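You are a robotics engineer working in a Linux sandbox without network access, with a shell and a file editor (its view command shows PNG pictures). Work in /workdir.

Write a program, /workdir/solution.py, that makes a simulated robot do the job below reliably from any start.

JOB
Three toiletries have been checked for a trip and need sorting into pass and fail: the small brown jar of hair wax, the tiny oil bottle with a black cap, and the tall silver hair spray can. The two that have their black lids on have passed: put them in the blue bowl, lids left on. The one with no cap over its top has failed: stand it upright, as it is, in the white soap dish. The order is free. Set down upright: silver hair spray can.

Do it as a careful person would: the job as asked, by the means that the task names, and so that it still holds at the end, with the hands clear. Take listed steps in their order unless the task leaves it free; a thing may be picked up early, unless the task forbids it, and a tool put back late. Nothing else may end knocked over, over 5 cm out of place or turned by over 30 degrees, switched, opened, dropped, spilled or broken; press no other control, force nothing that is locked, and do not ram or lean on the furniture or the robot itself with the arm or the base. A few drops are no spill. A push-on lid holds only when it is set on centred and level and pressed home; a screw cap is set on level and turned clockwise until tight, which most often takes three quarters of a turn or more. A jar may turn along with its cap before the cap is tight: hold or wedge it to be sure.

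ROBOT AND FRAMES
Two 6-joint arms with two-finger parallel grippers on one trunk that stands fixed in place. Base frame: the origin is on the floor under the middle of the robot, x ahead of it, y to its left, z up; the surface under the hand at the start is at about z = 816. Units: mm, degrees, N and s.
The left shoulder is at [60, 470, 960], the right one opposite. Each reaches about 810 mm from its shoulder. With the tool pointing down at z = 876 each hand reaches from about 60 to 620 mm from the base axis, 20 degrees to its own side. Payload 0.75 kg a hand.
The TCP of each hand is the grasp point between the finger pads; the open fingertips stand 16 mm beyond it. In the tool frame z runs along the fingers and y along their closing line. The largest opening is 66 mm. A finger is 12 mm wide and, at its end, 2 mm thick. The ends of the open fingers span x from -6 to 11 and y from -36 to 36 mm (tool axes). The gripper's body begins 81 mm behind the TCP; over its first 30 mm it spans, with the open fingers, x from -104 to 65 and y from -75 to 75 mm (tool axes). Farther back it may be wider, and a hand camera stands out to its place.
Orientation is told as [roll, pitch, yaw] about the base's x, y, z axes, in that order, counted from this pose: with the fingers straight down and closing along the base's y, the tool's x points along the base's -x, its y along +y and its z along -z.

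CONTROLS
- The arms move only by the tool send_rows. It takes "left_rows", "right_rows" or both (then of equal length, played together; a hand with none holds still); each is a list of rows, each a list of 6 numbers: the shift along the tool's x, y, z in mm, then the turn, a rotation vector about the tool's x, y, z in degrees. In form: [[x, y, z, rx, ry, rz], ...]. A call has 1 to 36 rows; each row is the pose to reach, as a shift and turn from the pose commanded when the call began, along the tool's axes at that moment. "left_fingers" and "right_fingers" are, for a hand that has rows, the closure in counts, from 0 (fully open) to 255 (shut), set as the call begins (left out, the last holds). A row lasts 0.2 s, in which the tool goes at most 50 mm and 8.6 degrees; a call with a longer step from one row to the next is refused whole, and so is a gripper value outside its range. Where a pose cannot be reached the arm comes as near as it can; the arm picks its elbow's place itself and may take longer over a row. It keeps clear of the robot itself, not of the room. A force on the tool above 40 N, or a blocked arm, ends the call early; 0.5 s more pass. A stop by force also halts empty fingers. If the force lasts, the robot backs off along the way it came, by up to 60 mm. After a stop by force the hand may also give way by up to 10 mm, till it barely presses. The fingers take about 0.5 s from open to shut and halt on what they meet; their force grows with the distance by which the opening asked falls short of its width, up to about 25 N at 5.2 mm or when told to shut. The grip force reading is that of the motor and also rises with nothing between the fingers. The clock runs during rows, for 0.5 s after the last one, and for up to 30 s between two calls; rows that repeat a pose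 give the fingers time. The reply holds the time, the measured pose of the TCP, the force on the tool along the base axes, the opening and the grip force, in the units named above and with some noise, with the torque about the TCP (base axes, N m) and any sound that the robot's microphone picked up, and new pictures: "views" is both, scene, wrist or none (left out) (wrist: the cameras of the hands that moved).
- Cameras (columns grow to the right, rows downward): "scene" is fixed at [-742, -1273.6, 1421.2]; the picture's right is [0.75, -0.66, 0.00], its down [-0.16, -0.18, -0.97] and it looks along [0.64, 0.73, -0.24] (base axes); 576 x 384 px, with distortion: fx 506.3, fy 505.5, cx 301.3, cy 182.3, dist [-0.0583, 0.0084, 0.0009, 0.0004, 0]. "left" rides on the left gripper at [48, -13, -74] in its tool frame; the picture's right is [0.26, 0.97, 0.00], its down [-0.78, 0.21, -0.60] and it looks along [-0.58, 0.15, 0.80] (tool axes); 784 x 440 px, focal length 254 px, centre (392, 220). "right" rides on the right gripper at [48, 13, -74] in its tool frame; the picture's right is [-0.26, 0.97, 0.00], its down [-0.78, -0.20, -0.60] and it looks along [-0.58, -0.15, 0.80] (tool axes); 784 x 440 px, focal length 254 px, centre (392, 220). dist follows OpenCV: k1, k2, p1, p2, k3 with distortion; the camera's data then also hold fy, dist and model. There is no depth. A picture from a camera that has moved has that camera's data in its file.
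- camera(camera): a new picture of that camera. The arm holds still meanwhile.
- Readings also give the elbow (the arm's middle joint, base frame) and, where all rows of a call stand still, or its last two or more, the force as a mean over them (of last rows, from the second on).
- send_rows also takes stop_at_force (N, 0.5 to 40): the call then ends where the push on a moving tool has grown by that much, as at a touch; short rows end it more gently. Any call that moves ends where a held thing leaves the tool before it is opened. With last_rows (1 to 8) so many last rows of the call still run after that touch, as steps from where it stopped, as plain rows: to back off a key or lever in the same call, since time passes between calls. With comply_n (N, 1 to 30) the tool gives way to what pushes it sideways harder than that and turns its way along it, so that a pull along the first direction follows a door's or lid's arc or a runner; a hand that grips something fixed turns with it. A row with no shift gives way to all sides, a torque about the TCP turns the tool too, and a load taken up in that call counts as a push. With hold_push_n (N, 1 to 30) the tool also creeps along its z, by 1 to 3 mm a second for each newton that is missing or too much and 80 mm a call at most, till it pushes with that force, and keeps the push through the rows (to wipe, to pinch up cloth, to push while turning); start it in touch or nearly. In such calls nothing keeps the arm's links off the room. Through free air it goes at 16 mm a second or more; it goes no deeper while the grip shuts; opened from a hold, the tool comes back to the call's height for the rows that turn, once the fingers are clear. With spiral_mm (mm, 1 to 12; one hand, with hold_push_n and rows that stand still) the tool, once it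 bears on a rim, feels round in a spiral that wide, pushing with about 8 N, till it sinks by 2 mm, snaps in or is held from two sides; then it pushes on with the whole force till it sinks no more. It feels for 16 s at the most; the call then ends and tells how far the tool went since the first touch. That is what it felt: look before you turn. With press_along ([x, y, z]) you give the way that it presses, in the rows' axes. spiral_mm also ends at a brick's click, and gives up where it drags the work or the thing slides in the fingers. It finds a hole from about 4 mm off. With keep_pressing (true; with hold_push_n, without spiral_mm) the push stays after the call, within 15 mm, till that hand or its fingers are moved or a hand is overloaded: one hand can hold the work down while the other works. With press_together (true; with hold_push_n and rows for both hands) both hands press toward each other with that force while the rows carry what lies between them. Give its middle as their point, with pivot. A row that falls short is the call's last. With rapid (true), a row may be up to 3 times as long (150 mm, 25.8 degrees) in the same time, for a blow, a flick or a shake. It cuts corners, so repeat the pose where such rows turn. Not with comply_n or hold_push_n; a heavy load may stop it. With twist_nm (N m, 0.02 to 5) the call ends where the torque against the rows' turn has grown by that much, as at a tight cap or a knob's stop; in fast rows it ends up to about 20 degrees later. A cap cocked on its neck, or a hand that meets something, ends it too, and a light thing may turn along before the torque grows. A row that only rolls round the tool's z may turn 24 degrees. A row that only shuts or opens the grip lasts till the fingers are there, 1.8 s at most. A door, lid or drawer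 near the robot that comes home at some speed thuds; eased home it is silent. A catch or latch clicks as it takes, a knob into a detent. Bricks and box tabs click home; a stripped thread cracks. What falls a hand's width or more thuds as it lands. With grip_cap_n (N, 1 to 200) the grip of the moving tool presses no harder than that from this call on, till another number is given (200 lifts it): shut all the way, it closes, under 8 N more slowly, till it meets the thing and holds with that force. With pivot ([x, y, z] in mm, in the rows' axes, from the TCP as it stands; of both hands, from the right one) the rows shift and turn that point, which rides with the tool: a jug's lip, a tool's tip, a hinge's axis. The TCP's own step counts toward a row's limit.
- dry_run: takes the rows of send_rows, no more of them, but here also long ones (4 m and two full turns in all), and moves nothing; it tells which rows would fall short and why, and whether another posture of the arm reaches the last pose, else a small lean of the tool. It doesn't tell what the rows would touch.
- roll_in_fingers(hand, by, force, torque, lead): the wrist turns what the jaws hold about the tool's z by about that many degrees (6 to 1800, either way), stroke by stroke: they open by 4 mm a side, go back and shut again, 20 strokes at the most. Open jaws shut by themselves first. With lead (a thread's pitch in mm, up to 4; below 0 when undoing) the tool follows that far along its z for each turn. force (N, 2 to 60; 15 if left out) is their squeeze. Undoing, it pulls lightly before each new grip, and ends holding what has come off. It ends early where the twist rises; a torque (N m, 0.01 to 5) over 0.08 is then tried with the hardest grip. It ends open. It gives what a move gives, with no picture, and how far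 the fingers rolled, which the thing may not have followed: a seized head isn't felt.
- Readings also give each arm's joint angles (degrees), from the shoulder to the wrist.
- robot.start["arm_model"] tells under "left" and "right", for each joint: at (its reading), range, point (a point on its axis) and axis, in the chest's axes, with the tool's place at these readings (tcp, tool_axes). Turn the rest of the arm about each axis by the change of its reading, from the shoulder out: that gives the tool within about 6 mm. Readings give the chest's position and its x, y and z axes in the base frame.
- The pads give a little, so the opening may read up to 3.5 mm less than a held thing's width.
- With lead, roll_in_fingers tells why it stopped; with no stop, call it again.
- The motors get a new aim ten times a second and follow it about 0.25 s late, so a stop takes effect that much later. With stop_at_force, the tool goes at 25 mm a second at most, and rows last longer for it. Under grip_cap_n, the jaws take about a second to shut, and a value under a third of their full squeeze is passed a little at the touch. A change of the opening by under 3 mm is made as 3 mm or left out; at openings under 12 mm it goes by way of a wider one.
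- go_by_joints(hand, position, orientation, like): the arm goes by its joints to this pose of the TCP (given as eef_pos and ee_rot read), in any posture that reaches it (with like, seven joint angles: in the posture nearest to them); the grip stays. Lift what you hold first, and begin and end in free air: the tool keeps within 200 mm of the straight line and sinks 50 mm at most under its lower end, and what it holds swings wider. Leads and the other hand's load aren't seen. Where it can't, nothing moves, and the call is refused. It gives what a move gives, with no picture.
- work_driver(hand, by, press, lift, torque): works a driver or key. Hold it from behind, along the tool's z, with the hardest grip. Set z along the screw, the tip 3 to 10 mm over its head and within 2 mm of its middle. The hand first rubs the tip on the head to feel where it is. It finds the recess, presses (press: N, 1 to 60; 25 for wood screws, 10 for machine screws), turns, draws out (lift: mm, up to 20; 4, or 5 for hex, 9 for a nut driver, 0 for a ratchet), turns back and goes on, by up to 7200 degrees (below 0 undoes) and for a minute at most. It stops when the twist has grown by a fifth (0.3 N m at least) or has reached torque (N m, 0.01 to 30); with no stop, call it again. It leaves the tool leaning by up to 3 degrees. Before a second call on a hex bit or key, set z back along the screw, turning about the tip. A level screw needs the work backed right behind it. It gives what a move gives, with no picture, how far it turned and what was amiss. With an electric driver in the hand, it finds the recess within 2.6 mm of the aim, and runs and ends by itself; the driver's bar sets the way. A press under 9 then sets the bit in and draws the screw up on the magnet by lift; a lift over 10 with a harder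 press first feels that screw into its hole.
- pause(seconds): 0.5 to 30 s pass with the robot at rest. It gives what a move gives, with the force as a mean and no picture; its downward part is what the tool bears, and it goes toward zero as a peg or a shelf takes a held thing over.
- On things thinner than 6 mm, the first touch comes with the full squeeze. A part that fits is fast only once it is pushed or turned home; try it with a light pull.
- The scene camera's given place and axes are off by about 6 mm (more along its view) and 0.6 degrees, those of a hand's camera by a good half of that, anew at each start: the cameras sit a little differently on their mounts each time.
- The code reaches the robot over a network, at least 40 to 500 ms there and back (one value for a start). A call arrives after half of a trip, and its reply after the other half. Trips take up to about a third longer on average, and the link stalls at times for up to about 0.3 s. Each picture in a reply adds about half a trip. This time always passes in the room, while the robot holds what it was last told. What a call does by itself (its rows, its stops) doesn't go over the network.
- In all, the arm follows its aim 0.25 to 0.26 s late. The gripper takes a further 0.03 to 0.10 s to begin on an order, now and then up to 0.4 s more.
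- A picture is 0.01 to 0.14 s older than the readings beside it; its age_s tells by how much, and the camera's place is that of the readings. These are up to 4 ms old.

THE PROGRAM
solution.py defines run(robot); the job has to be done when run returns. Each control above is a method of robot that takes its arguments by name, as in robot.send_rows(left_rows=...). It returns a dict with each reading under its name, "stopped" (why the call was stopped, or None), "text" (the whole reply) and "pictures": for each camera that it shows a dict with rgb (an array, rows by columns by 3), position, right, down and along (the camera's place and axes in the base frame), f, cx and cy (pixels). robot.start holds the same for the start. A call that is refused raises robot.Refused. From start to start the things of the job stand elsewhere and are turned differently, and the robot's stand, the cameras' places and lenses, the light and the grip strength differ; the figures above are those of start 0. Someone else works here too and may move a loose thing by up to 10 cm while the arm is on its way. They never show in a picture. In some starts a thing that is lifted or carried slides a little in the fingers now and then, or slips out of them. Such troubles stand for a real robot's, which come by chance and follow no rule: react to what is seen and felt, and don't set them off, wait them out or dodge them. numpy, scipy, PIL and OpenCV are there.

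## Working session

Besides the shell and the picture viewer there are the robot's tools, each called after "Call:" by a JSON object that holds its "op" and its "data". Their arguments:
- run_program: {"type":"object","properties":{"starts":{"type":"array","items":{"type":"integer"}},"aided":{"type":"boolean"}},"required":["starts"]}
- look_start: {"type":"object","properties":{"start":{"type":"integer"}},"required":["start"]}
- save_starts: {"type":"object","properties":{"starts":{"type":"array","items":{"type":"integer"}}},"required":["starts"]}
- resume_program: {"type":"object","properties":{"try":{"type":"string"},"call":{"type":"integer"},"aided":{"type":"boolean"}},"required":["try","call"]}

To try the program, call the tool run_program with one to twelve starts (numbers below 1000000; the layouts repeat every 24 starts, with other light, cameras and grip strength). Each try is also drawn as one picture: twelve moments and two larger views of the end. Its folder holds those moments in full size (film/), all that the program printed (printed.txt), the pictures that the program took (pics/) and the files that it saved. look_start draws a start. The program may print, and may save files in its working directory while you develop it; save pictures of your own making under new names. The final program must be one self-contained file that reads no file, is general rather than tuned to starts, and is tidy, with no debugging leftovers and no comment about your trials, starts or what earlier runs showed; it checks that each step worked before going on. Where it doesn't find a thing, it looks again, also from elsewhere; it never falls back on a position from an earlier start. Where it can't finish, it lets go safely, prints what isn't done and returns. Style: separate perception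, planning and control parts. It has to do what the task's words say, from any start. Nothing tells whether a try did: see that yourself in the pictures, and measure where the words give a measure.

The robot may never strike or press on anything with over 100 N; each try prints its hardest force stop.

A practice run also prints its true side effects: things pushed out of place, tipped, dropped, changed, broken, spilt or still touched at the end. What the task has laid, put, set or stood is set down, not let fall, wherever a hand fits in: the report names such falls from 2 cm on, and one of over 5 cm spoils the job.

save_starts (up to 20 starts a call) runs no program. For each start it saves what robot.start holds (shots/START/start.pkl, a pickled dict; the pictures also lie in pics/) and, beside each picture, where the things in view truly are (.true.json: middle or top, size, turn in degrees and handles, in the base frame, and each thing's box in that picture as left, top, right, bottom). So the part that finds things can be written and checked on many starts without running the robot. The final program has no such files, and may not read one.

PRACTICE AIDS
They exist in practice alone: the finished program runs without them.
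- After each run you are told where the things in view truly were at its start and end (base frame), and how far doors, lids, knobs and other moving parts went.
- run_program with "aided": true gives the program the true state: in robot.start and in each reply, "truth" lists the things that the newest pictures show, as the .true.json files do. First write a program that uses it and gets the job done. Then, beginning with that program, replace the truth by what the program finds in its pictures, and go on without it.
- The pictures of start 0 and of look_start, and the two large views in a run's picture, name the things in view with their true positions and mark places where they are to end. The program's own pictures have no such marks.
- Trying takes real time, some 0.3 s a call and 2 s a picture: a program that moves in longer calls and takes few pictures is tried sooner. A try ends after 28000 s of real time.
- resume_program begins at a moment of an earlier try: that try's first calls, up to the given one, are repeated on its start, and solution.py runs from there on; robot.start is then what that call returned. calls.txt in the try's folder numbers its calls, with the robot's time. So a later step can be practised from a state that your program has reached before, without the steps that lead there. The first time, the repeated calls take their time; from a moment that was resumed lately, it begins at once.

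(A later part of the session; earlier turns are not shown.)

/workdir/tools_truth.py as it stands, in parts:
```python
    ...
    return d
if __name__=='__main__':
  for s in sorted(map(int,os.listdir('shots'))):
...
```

View /workdir/view/scene0.png

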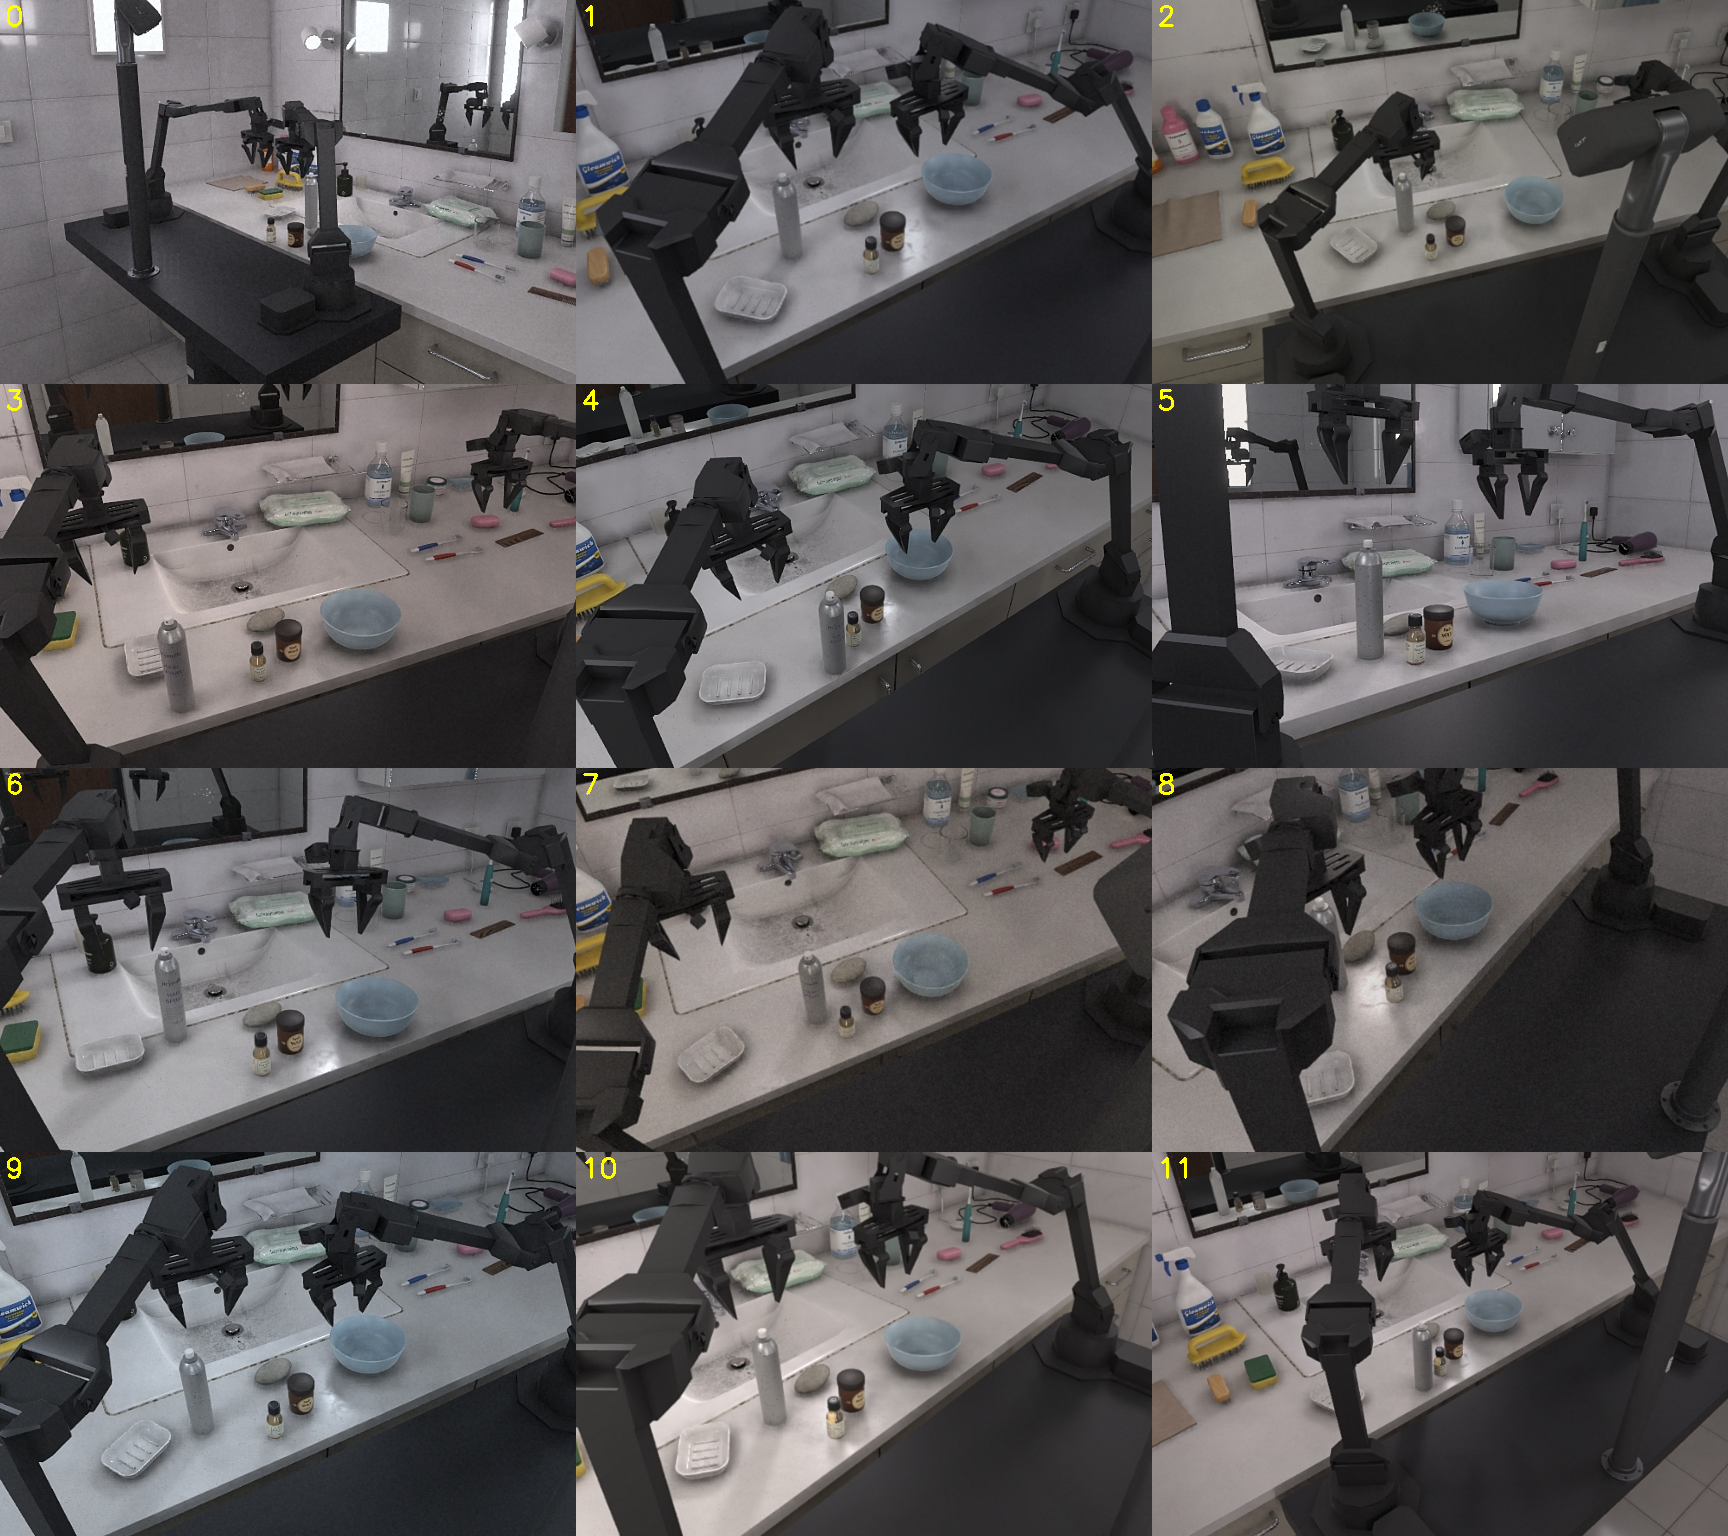

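View /workdir/view/scene1.png

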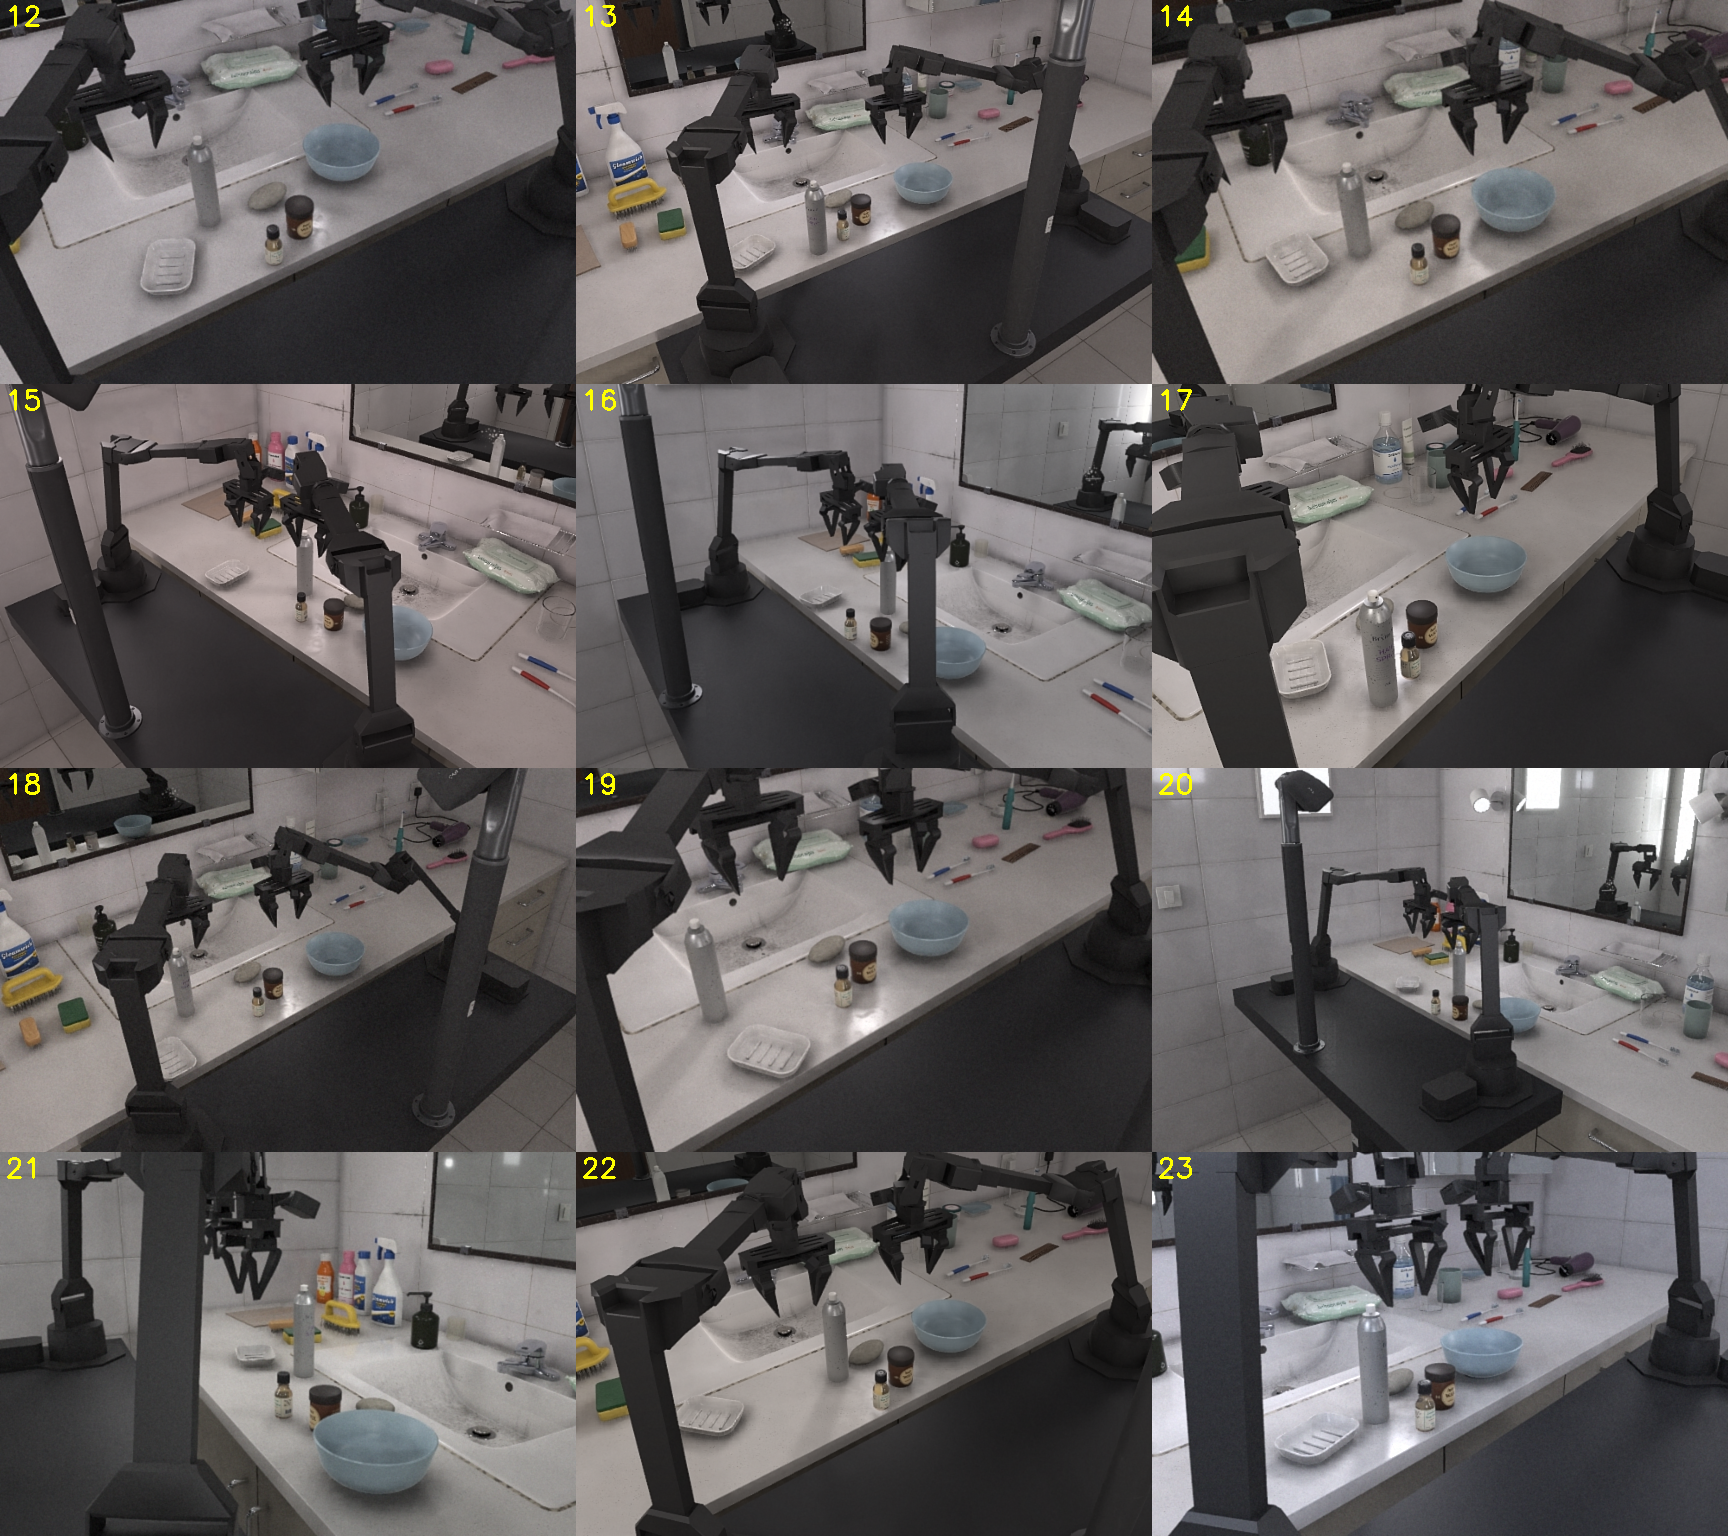

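```bash
cd /workdir; python3 - <<'E'
import cv2, numpy as np
ims=[]
for s in [1,4,8,17]:
    ims.append(np.hstack([cv2.imread(f'shots/{s}/pics/000_{c}.png') for c in ['left','right']]))
cv2.imwrite('view/w.png',np.vstack(ims))
E
```

```text
(no output)
```

View /workdir/view/w.png

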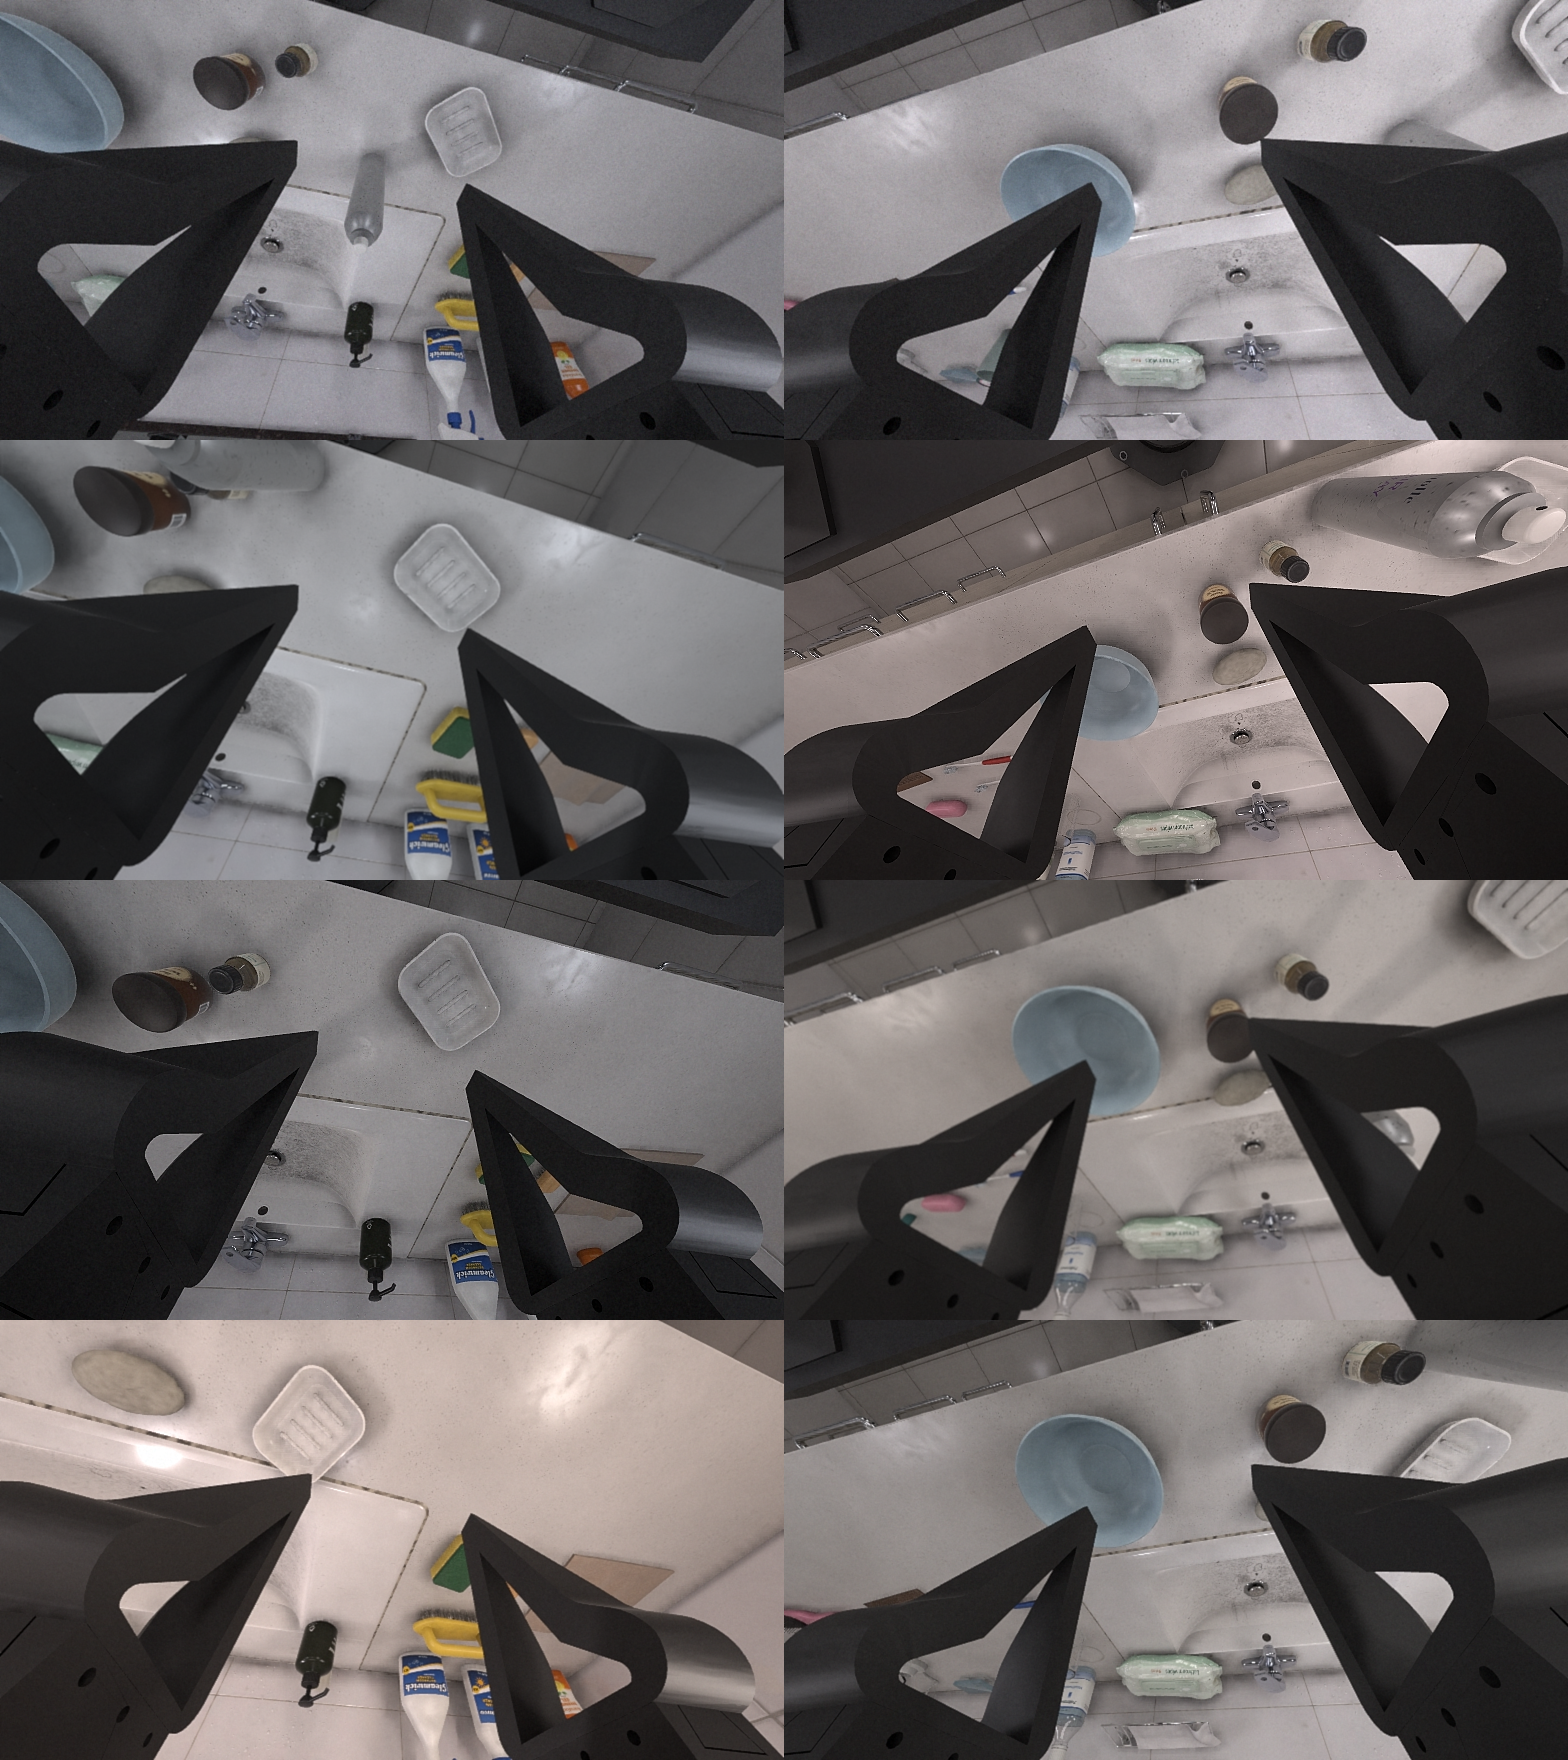

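```bash
cd /workdir; mkdir -p dev; cat > dev/exp_base.py <<'E'
import numpy as np, pickle, time, os
from scipy.spatial.transform import Rotation as Rot
R0=np.diag([-1.,1,-1])
def rpy(r): return Rot.from_euler('xyz',r,degrees=True).as_matrix()@R0
def ori(head,lean,spin=0):
    return Rot.from_euler('z',head,degrees=True).as_matrix()@Rot.from_euler('y',-lean,degrees=True).as_matrix()@R0@Rot.from_euler('z',spin,degrees=True).as_matrix()
class Rig:
    def __init__(s,robot):
        s.r=robot; s.last=robot.start; s.log=[]
        s.cmd={h:s.pose(h) for h in('left','right')}
        s.truth={}
        s.note(robot.start,'start')
    def pose(s,h): return np.array(s.last[h+'_eef_pos'],float),rpy(s.last[h+'_ee_rot'])
    def note(s,rep,tag):
        s.last=rep
        tr=rep.get('truth') or []
        if isinstance(tr,dict): tr=sum([v if isinstance(v,list) else v.get('things',[]) for v in tr.values()],[])
        for t in tr:
            if 'centre' in t: s.truth[t['name']]=t
        s.log.append((tag,{h:(c[0].copy(),c[1].copy()) for h,c in s.cmd.items()},dict(rep)))
    def move(s,h,p,R,step=30,turn=6,hold=1,tag='',**kw):
        p0,Rc=s.cmd[h]; p=np.array(p,float)
        d=Rc.T@(p-p0); w=Rot.from_matrix(Rc.T@R).as_rotvec(degrees=True)
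        n=int(max(1,np.ceil(np.linalg.norm(d)/step),np.ceil(np.linalg.norm(w)/turn)))
        rows=[list(np.r_[d,w]*min(1,(i+1)/n)) for i in range(n+hold)]
        if 'fingers' in kw: kw[h+'_fingers']=kw.pop('fingers')
        rep=s.r.send_rows(**{h+'_rows':rows},**kw)
        s.cmd[h]=(p,R); s.note(rep,tag)
        q,Q=s.pose(h)
        print(tag,h,'t',rep['clock'],'err',np.round(q-p,1),np.round(Rot.from_matrix(Q@R.T).as_rotvec(degrees=True),1),'F',rep[h+'_force'],'w',rep[h+'_gripper_width'],rep[h+'_grip_force'],'q',rep[h+'_joint angles'],rep['stopped'])
        return rep
    def save(s): pickle.dump(s.log,open('log.pkl','wb'))
E
cat > dev/exp1.py <<'E'
def run(robot):
    print(os.getcwd(), os.path.exists('/workdir/dev'))
    g=Rig(robot)
    print(type(robot.start['truth']), str(robot.start['truth'])[:300])
    T={k:np.array(v['centre']) for k,v in g.truth.items()}
    can,dish,jar,bot,bowl=[T[k] for k in('hair spray can','soap dish','hair wax tin','oil dropper bottle','small plastic bowl')]
    V=dict(views='wrist')
    g.move('right',[300,-250,1150],ori(30,0),tag='r_survey',**V)
    rep=g.move('left',[330,250,1200],ori(0,-10),tag='l_survey',**V)
    print(rep['text'])
    g.move('left',[330,250,1200],ori(-40,10),tag='l_survey2',**V)
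    g.move('left',[330,250,1200],ori(-40,10),tag='l_survey2closed',fingers=255,hold=3,**V)
    hd=np.degrees(np.arctan2(can[1]-470,can[0]-60))
    R=ori(hd,30)
    for back in (130,70,30):
        g.move('left',np.r_[can[:2],965]-back*R[:,2],R,tag='can%d'%back,fingers=0,**V)
    g.move('left',np.r_[can[:2],965]-130*R[:,2],R,tag='canback',**V)
    hd=np.degrees(np.arctan2(dish[1]-470,dish[0]-60))
    for z,l,b in((1050,0,0),(960,0,0),(900,0,-20),(900,30,50)):
        R=ori(hd,l); u=np.array([np.cos(np.radians(hd)),np.sin(np.radians(hd)),0])
        g.move('left',np.r_[dish[:2],z]-b*u,R,tag='dish%d'%z,**V)
    g.move('left',[300,420,1100],ori(0,0),tag='park',views='both')
    for name,o in(('jar',jar),('bot',bot)):
        hd=np.degrees(np.arctan2(o[1]+470,o[0]-60)); R=ori(hd,25)
        for back in (150,90,55,150):
            g.move('right',np.r_[o[:2],865]-back*R[:,2],R,tag=name+str(back),**V)
    hd=np.degrees(np.arctan2(bowl[1]+470,bowl[0]-60))
    for z,l in((1080,0),(980,0),(960,25)):
        R=ori(hd,l); g.move('right',np.r_[bowl[:2],850]-(z-850)*R[:,2],R,tag='bowl',**V)
    g.save()
E
cat dev/exp_base.py dev/exp1.py > solution.py
```

```text
(no output)
```

Call:
{"op": "run_program", "data": {"starts": [1], "aided": true}}

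```text
start 1: the program ran to its end; ended at 43 s after 24 calls; force stops 0; side effects: none; picture: runs/003_start1/film.png
truly, at the start (base frame, mm): hair wax tin middle [330.0, 27.0, 850.0], turned -90.0 degrees; small plastic bowl middle [394.0, -204.0, 852.0], turned -147.0 degrees; oil dropper bottle middle [290.0, 107.0, 856.0], turned -90.0 degrees; hair spray can middle [422.0, 221.0, 910.0], turned 60.0 degrees; soap dish top [334.0, 346.0, 826.0], turned 44.0 degrees; spray button middle [422.0, 221.0, 1013.0], slid to -0.0 (shut 0.0, open 3.0); wax tin lid middle [330.0, 27.0, 880.0], turned -90.0 degrees; lid middle [290.0, 107.0, 890.0], turned -90.0 degrees; pumice stone middle [440.0, 37.0, 833.0], turned -90.0 degrees; soap dish middle [334.0, 346.0, 828.0], turned 44.0 degrees
truly, at the end (base frame, mm): hair wax tin middle [330.0, 27.0, 850.0], turned -90.0 degrees; small plastic bowl middle [394.0, -204.0, 852.0], turned -147.0 degrees; oil dropper bottle middle [290.0, 107.0, 856.0], turned -90.0 degrees; hair spray can middle [422.0, 221.0, 910.0], turned 60.0 degrees; soap dish top [334.0, 346.0, 826.0], turned 44.0 degrees; spray button middle [422.0, 221.0, 1013.0], slid to -0.0 (shut 0.0, open 3.0); wax tin lid middle [330.0, 27.0, 880.0], turned -90.0 degrees; soap dish middle [334.0, 346.0, 828.0], turned 44.0 degrees; pumice stone middle [440.0, 37.0, 833.0], turned -90.0 degrees; lid middle [290.0, 107.0, 890.0], turned -90.0 degrees; toothbrush middle [530.0, -550.0, 824.0], turned -95.0 degrees; sponge middle [580.0, 470.0, 832.0]; toothbrush middle [600.0, -540.0, 824.0], turned -86.0 degrees; nail brush middle [580.0, 580.0, 833.0], turned -5.0 degrees; tumbler middle [730.0, -470.0, 862.0], turned -90.0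 degrees
truly, parts that move: spray button slides from 0 (shut) to 3 (open) mm: -0 at the start, -0 to -0 on the way, -0 at the end; soap pump slides from 0 (shut) to 15 (open) mm: -0 at the start, -0 to -0 on the way, -0 at the end; top towel drawer slides from 0 (shut) to 400 (open) mm: 0 at the start, 0 to 0 on the way, 0 at the end
2, 44.6, 1.0] None
can30 left t 13.0 err [-3.5 -1.8 -2. ] [-0.3 -1.7  0. ] F [1.5, -0.6, 7.6] w 65.9 0.2 q [35.5, -4.3, 0.0, 114.7, -1.8, 38.1, 1.9] None
canback left t 14.7 err [ -3.1  -1.8 -15. ] [ 0.8 -0.1  0.3] F [1.1, -0.8, -10.0] w 65.9 0.0 q [35.8, -15.8, 0.0, 111.3, -1.7, 54.9, 1.9] None
dish1050 left t 16.8 err [-7.7 -5.4 -7.1] [-0.7 -1.5  0. ] F [-9.1, 4.4, -6.0] w 65.9 0.0 q [26.0, -12.9, 0.0, 107.3, 0.0, 83.9, 1.6] None
dish960 left t 18.2 err [-2.2 -5.  -2.2] [-0.8 -1.7  0.2] F [1.5, -0.5, 7.5] w 65.9 0.1 q [25.4, -8.5, 0.0, 119.6, 0.0, 67.0, 1.3] None
dish900 left t 19.7 err [ 1.7 -7.3 -2.6] [-0.7 -1.6  0.2] F [0.6, -0.2, 6.2] w 65.9 0.1 q [25.4, 1.3, 0.0, 121.3, 0.0, 55.6, 1.3] None
dish900 left t 21.8 err [  1.5  -5.3 -11.3] [-0.  -0.5  0.2] F [13.2, -7.0, -0.9] w 65.9 0.1 q [26.1, -25.2, 0.0, 156.0, -3.3, 18.8, 4.6] None
park left t 24.0 err [ -7.9  -0.9 -12.7] [-0.6 -1.5 -0.2] F [-10.2, 1.3, -10.5] w 65.9 0.0 q [12.1, -23.8, 0.0, 108.3, 0.3, 93.9, 11.9] None
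jar150 right t 26.8 err [ 2.8 -5.6  3.9] [ 0.3  0.1 -0.3] F [-5.6, -10.9, -1.2] w 65.9 0.0 q [60.8, 11.7, 0.0, 89.1, 0.4, 54.1, -0.7] None
jar90 right t 28.0 err [ 1.3 -3.3  1.9] [ 0.2 -0.  -0.1] F [-5.6, -12.4, 0.4] w 65.9 0.1 q [61.1, 19.3, 0.0, 88.9, 0.2, 46.6, -0.4] None
jar55 right t 29.3 err [-0.4 -4.1  4.1] [ 0.1 -0.  -0.2] F [-7.0, -14.0, 1.2] w 65.9 0.0 q [61.3, 23.7, 0.0, 88.1, 0.1, 43.2, -0.1] None
jar150 right t 30.9 err [  0.2   0.9 -11.5] [-0.7  0.5 -0. ] F [7.4, 12.5, -1.1] w 65.9 0.1 q [61.5, 13.6, 0.0, 89.0, 0.0, 53.2, 0.1] None
bot150 right t 32.4 err [-1.5 -3.7  4.4] [ 0.4 -0.4 -0.2] F [-7.1, -18.2, -5.7] w 65.9 0.1 q [68.4, 22.4, 0.0, 73.1, -0.4, 59.1, 0.4] None
bot90 right t 33.7 err [-1.9 -5.7  4.9] [-0.2 -0.1 -0.3] F [-7.5, -17.9, -1.7] w 65.9 0.0 q [68.4, 29.4, 0.0, 72.0, -0.4, 53.8, 0.4] None
bot55 right t 35.0 err [-0.9 -3.2  5.7] [-0.2 -0.2 -0.3] F [-6.2, -17.6, -0.1] w 65.9 0.2 q [68.3, 34.6, 0.0, 69.2, -0.4, 51.4, 0.4] None
bot150 right t 36.7 err [ -0.2   1.1 -14.6] [-1.6  0.3 -0.2] F [4.6, 12.3, -3.2] w 65.9 0.0 q [68.5, 25.2, 0.0, 71.8, -0.4, 59.6, 0.4] None
bowl right t 39.5 err [-2.2 -0.8 -1.9] [0.4 0.6 0.1] F [-7.9, -6.0, -9.3] w 65.9 0.0 q [38.3, 13.6, 0.0, 68.7, 0.7, 97.9, -0.2] None
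bowl right t 41.2 err [-0.5  0.3  7.1] [ 0.9  0.  -0.2] F [5.7, 4.6, 5.8] w 65.9 0.0 q [38.2, 13.8, 0.0, 85.9, 0.7, 79.9, -0.2] None
bowl right t 43.1 err [-1.1  0.6 -3. ] [-0.1  1.   0.2] F [11.9, 9.2, -0.1] w 65.9 0.1 q [38.4, -5.5, 0.0, 122.3, 1.0, 39.1, -1.0] None
```

```bash
cd /workdir; ls runs/003_start1 runs/003_start1/pics | head -40; head -c 2500 runs/003_start1/printed.txt; cat > dev/mont.py <<'E'
import cv2,sys,numpy as np
def mont(files,out,cols=2,scale=1.0,labels=None):
    ims=[]
    for i,f in enumerate(files):
        im=cv2.imread(f) if isinstance(f,str) else f.copy()
        if scale!=1: im=cv2.resize(im,None,fx=scale,fy=scale,interpolation=cv2.INTER_AREA if scale<1 else cv2.INTER_CUBIC)
        lab=labels[i] if labels else (f.split('/')[-1] if isinstance(f,str) else str(i))
        cv2.putText(im,lab,(4,im.shape[0]-6),0,0.5,(0,255,255),1); ims.append(im)
    H=max(i.shape[0] for i in ims); W=max(i.shape[1] for i in ims)
    ims=[cv2.copyMakeBorder(i,0,H-i.shape[0],0,W-i.shape[1],0) for i in ims]
    while len(ims)%cols: ims.append(np.zeros_like(ims[0]))
    cv2.imwrite(out,np.vstack([np.hstack(ims[r:r+cols]) for r in range(0,len(ims),cols)]))
if __name__=='__main__': mont(sys.argv[4:],sys.argv[1],int(sys.argv[2]),float(sys.argv[3]))
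E
python3 dev/mont.py view/a.png 3 0.66 $(ls runs/003_start1/pics/*.png | sed -n 4,15p)
```

```text
runs/003_start1:
calls.txt
film
film.png
log.pkl
pics
printed.txt
solution.py

runs/003_start1/pics:
000_left.json
000_left.png
000_right.json
000_right.png
000_scene.json
000_scene.png
001_right.json
001_right.png
002_left.json
002_left.png
003_left.json
003_left.png
005_left.json
005_left.png
006_left.json
006_left.png
007_left.json
007_left.png
009_left.json
009_left.png
010_left.json
010_left.png
011_left.json
011_left.png
013_left.json
013_left.png
014_left.json
014_left.png
015_left.json
015_left.png
/workdir/runs/003_start1 True
<class 'list'> [{'name': 'hair wax tin', 'centre': [330.0, 27.0, 850.0], 'size': [52.0, 52.0, 68.0], 'yaw': -90.0, 'tilt': 0, 'foot_top_z': [816.0, 884.0]}, {'name': 'small plastic bowl', 'centre': [394.0, -204.0, 852.0], 'size': [170.0, 166.0, 71.0], 'yaw': -147.0, 'tilt': 0, 'foot_top_z': [816.0, 887.0]}, {'name
r_survey right t 2.6 err [ 2.4  2.1 -5.7] [0.3 0.2 0.2] F [10.7, 11.2, 8.0] w 65.9 0.0 q [42.3, -3.8, 0.0, 78.2, 0.4, 105.6, 12.2] None
l_survey left t 4.1 err [-8.4 -2.6 -5.5] [-0.4 -1.5  0.3] F [-14.9, 10.4, -18.7] w 65.9 0.2 q [37.2, 8.4, 0.0, 53.0, 6.7, 125.1, 40.9] None
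clock: 4.1
left_eef_pos: [321.6, 247.4, 1194.5]
left_ee_rot: [-0.4, 8.5, 0.2]
left_force: [-14.9, 10.4, -18.7]
left_moment: [-0.18, -0.34, 0.11]
left_gripper_width: 65.9
left_grip_force: 0.2
left_joint angles: [37.2, 8.4, 0.0, 53.0, 6.7, 125.1, 40.9]
left_elbow: [142.1, 407.9, 1248.1]
left hand out of reach, approached as far as the arm can: row 3 (row 3: joint 5 at its end (1 is at the shoulder); short by 10.0 mm and 1.0 degrees)
right_eef_pos: [302.2, -248.3, 1144.2]
right_ee_rot: [0.4, 0.1, 30.2]
right_force: [10.7, 10.8, 7.5]
right_moment: [0.27, -0.33, -0.07]
right_gripper_width: 65.9
right_grip_force: 0.1
right_joint angles: [42.3, -3.8, 0.0, 78.2, 0.4, 105.6, 12.2]
right_elbow: [89.0, -443.0, 1262.9]
left joints allow a turn about the tool's z of: [210.0, -130.0]
chest position: [-0.1, 0.0, 960.1]
chest axes: [[1.0, 0.0, 0.0], [0.0, 1.0, 0.0], [0.0, 0.0, 1.0]]
l_survey2 left t 6.5 err [ -2.7  -5.6 -12.3] [ 0.5 -0.2  0.4] F [10.6, -8.5, 10.1] w 65.9 0.1 q [40.6, -3.5, 0.0, 69.6, -0.7, 104.1, 0.6] None
l_survey2closed left t 8.6 err [ -3.2  -6.3 -12.7] [ 0.5 -0.4  0.2] F [9.5, -9.4, 9.1] w 0.0 25.5 q [40.7, -3.6, 0.0, 69.9, -0.8, 103.8, 0.5] None
can130 left t 10.5 err [  1.   -2.9 -10.4] [ 0.5 -0.3 -0.3] F [11.8, -8.9, 5.7] w 65.9 0.0 q [35.2, -15.3, 0.0, 110.1, -0.9, 55.3, 0.5] None
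can70 left t 11.7 err [-2.3 -0.6 -1.8] [-0.4 -1.7 -0. ] F [2.6, -0.3, 7.6] w 65.9 0.1 q [35.2, -9.9, 0.0, 113.8, -1.2, 44.6, 1.0] None
can30 left t 13.0 err [-3.5 -1.8 -2. ] [-0.3 -1.7  0. ] F [1.5, -0.6, 7.6] w 65.9 0.2 q [35.5, -4.3, 0.0, 114.7, -1.8, 38.1, 1.9] None
canback left t 14.7 err [ -3.1  -1.8 -15. ] [ 0.8 -0.1  0.3] F [1.1, -0.8, -10.0] w 65.9 0.0 q [35.8, -15.8, 0.0, 111.3, -1.7, 54.9, 1.9] None
dish1050 left t 16.8 err [-7.7 -5.4 -7.1] [-0.7 -1.5  0. ] F [-9.1, 4.4, -6.0] w 65.9 0.0 q [26.0, -12.9, 0.0, 107.3, 0.0, 83.9, 1.6] None
dish960 left t 
```

View /workdir/view/a.png

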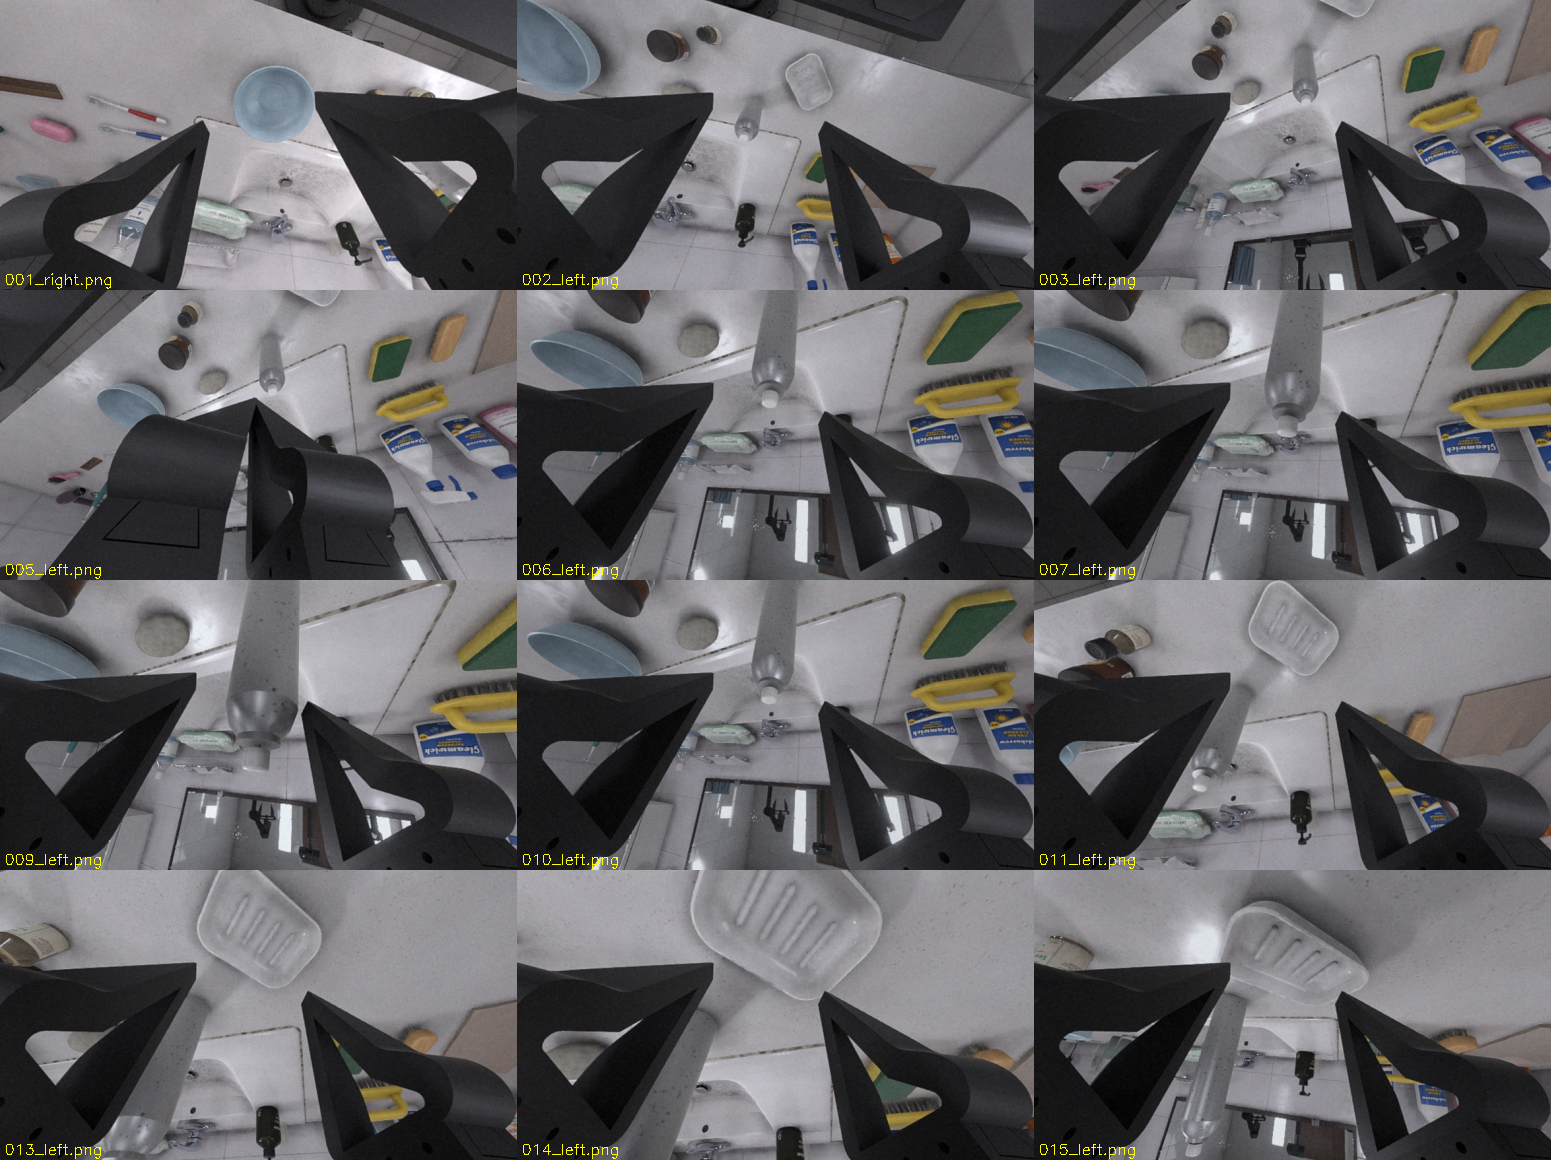

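```bash
cd /workdir; python3 dev/mont.py view/a.png 3 0.66 $(ls runs/003_start1/pics/*.png | tail -11 | sed -n '1,3p;5,7p;9,11p'); cat runs/003_start1/calls.txt | cut -c1-150 | head -8; python3 -c "
import pickle
L=pickle.load(open('runs/003_start1/log.pkl','rb'))
print(L[5][2]['truth'][:2]); print(L[5][2].keys())"
```

```text
1 2.6 s send_rows
2 4.1 s send_rows
3 6.5 s send_rows
4 8.6 s send_rows
5 10.5 s send_rows
6 11.7 s send_rows
7 13.0 s send_rows
8 14.7 s send_rows
[{'name': 'hair wax tin', 'centre': [330.0, 27.0, 850.0], 'size': [52.0, 52.0, 68.0], 'yaw': -90.0, 'tilt': 0, 'foot_top_z': [816.0, 884.0]}, {'name': 'small plastic bowl', 'centre': [394.0, -204.0, 852.0], 'size': [170.0, 166.0, 71.0], 'yaw': -147.0, 'tilt': 0, 'foot_top_z': [816.0, 887.0]}]
dict_keys(['stopped', 'text', 'clock', 'left_eef_pos', 'left_ee_rot', 'left_force', 'left_moment', 'left_gripper_width', 'left_grip_force', 'left_joint angles', 'left_elbow', 'right_eef_pos', 'right_ee_rot', 'right_force', 'right_moment', 'right_gripper_width', 'right_grip_force', 'right_joint angles', 'right_elbow', "left joints allow a turn about the tool's z of", 'chest position', 'chest axes', 'truth', 'pictures'])
```

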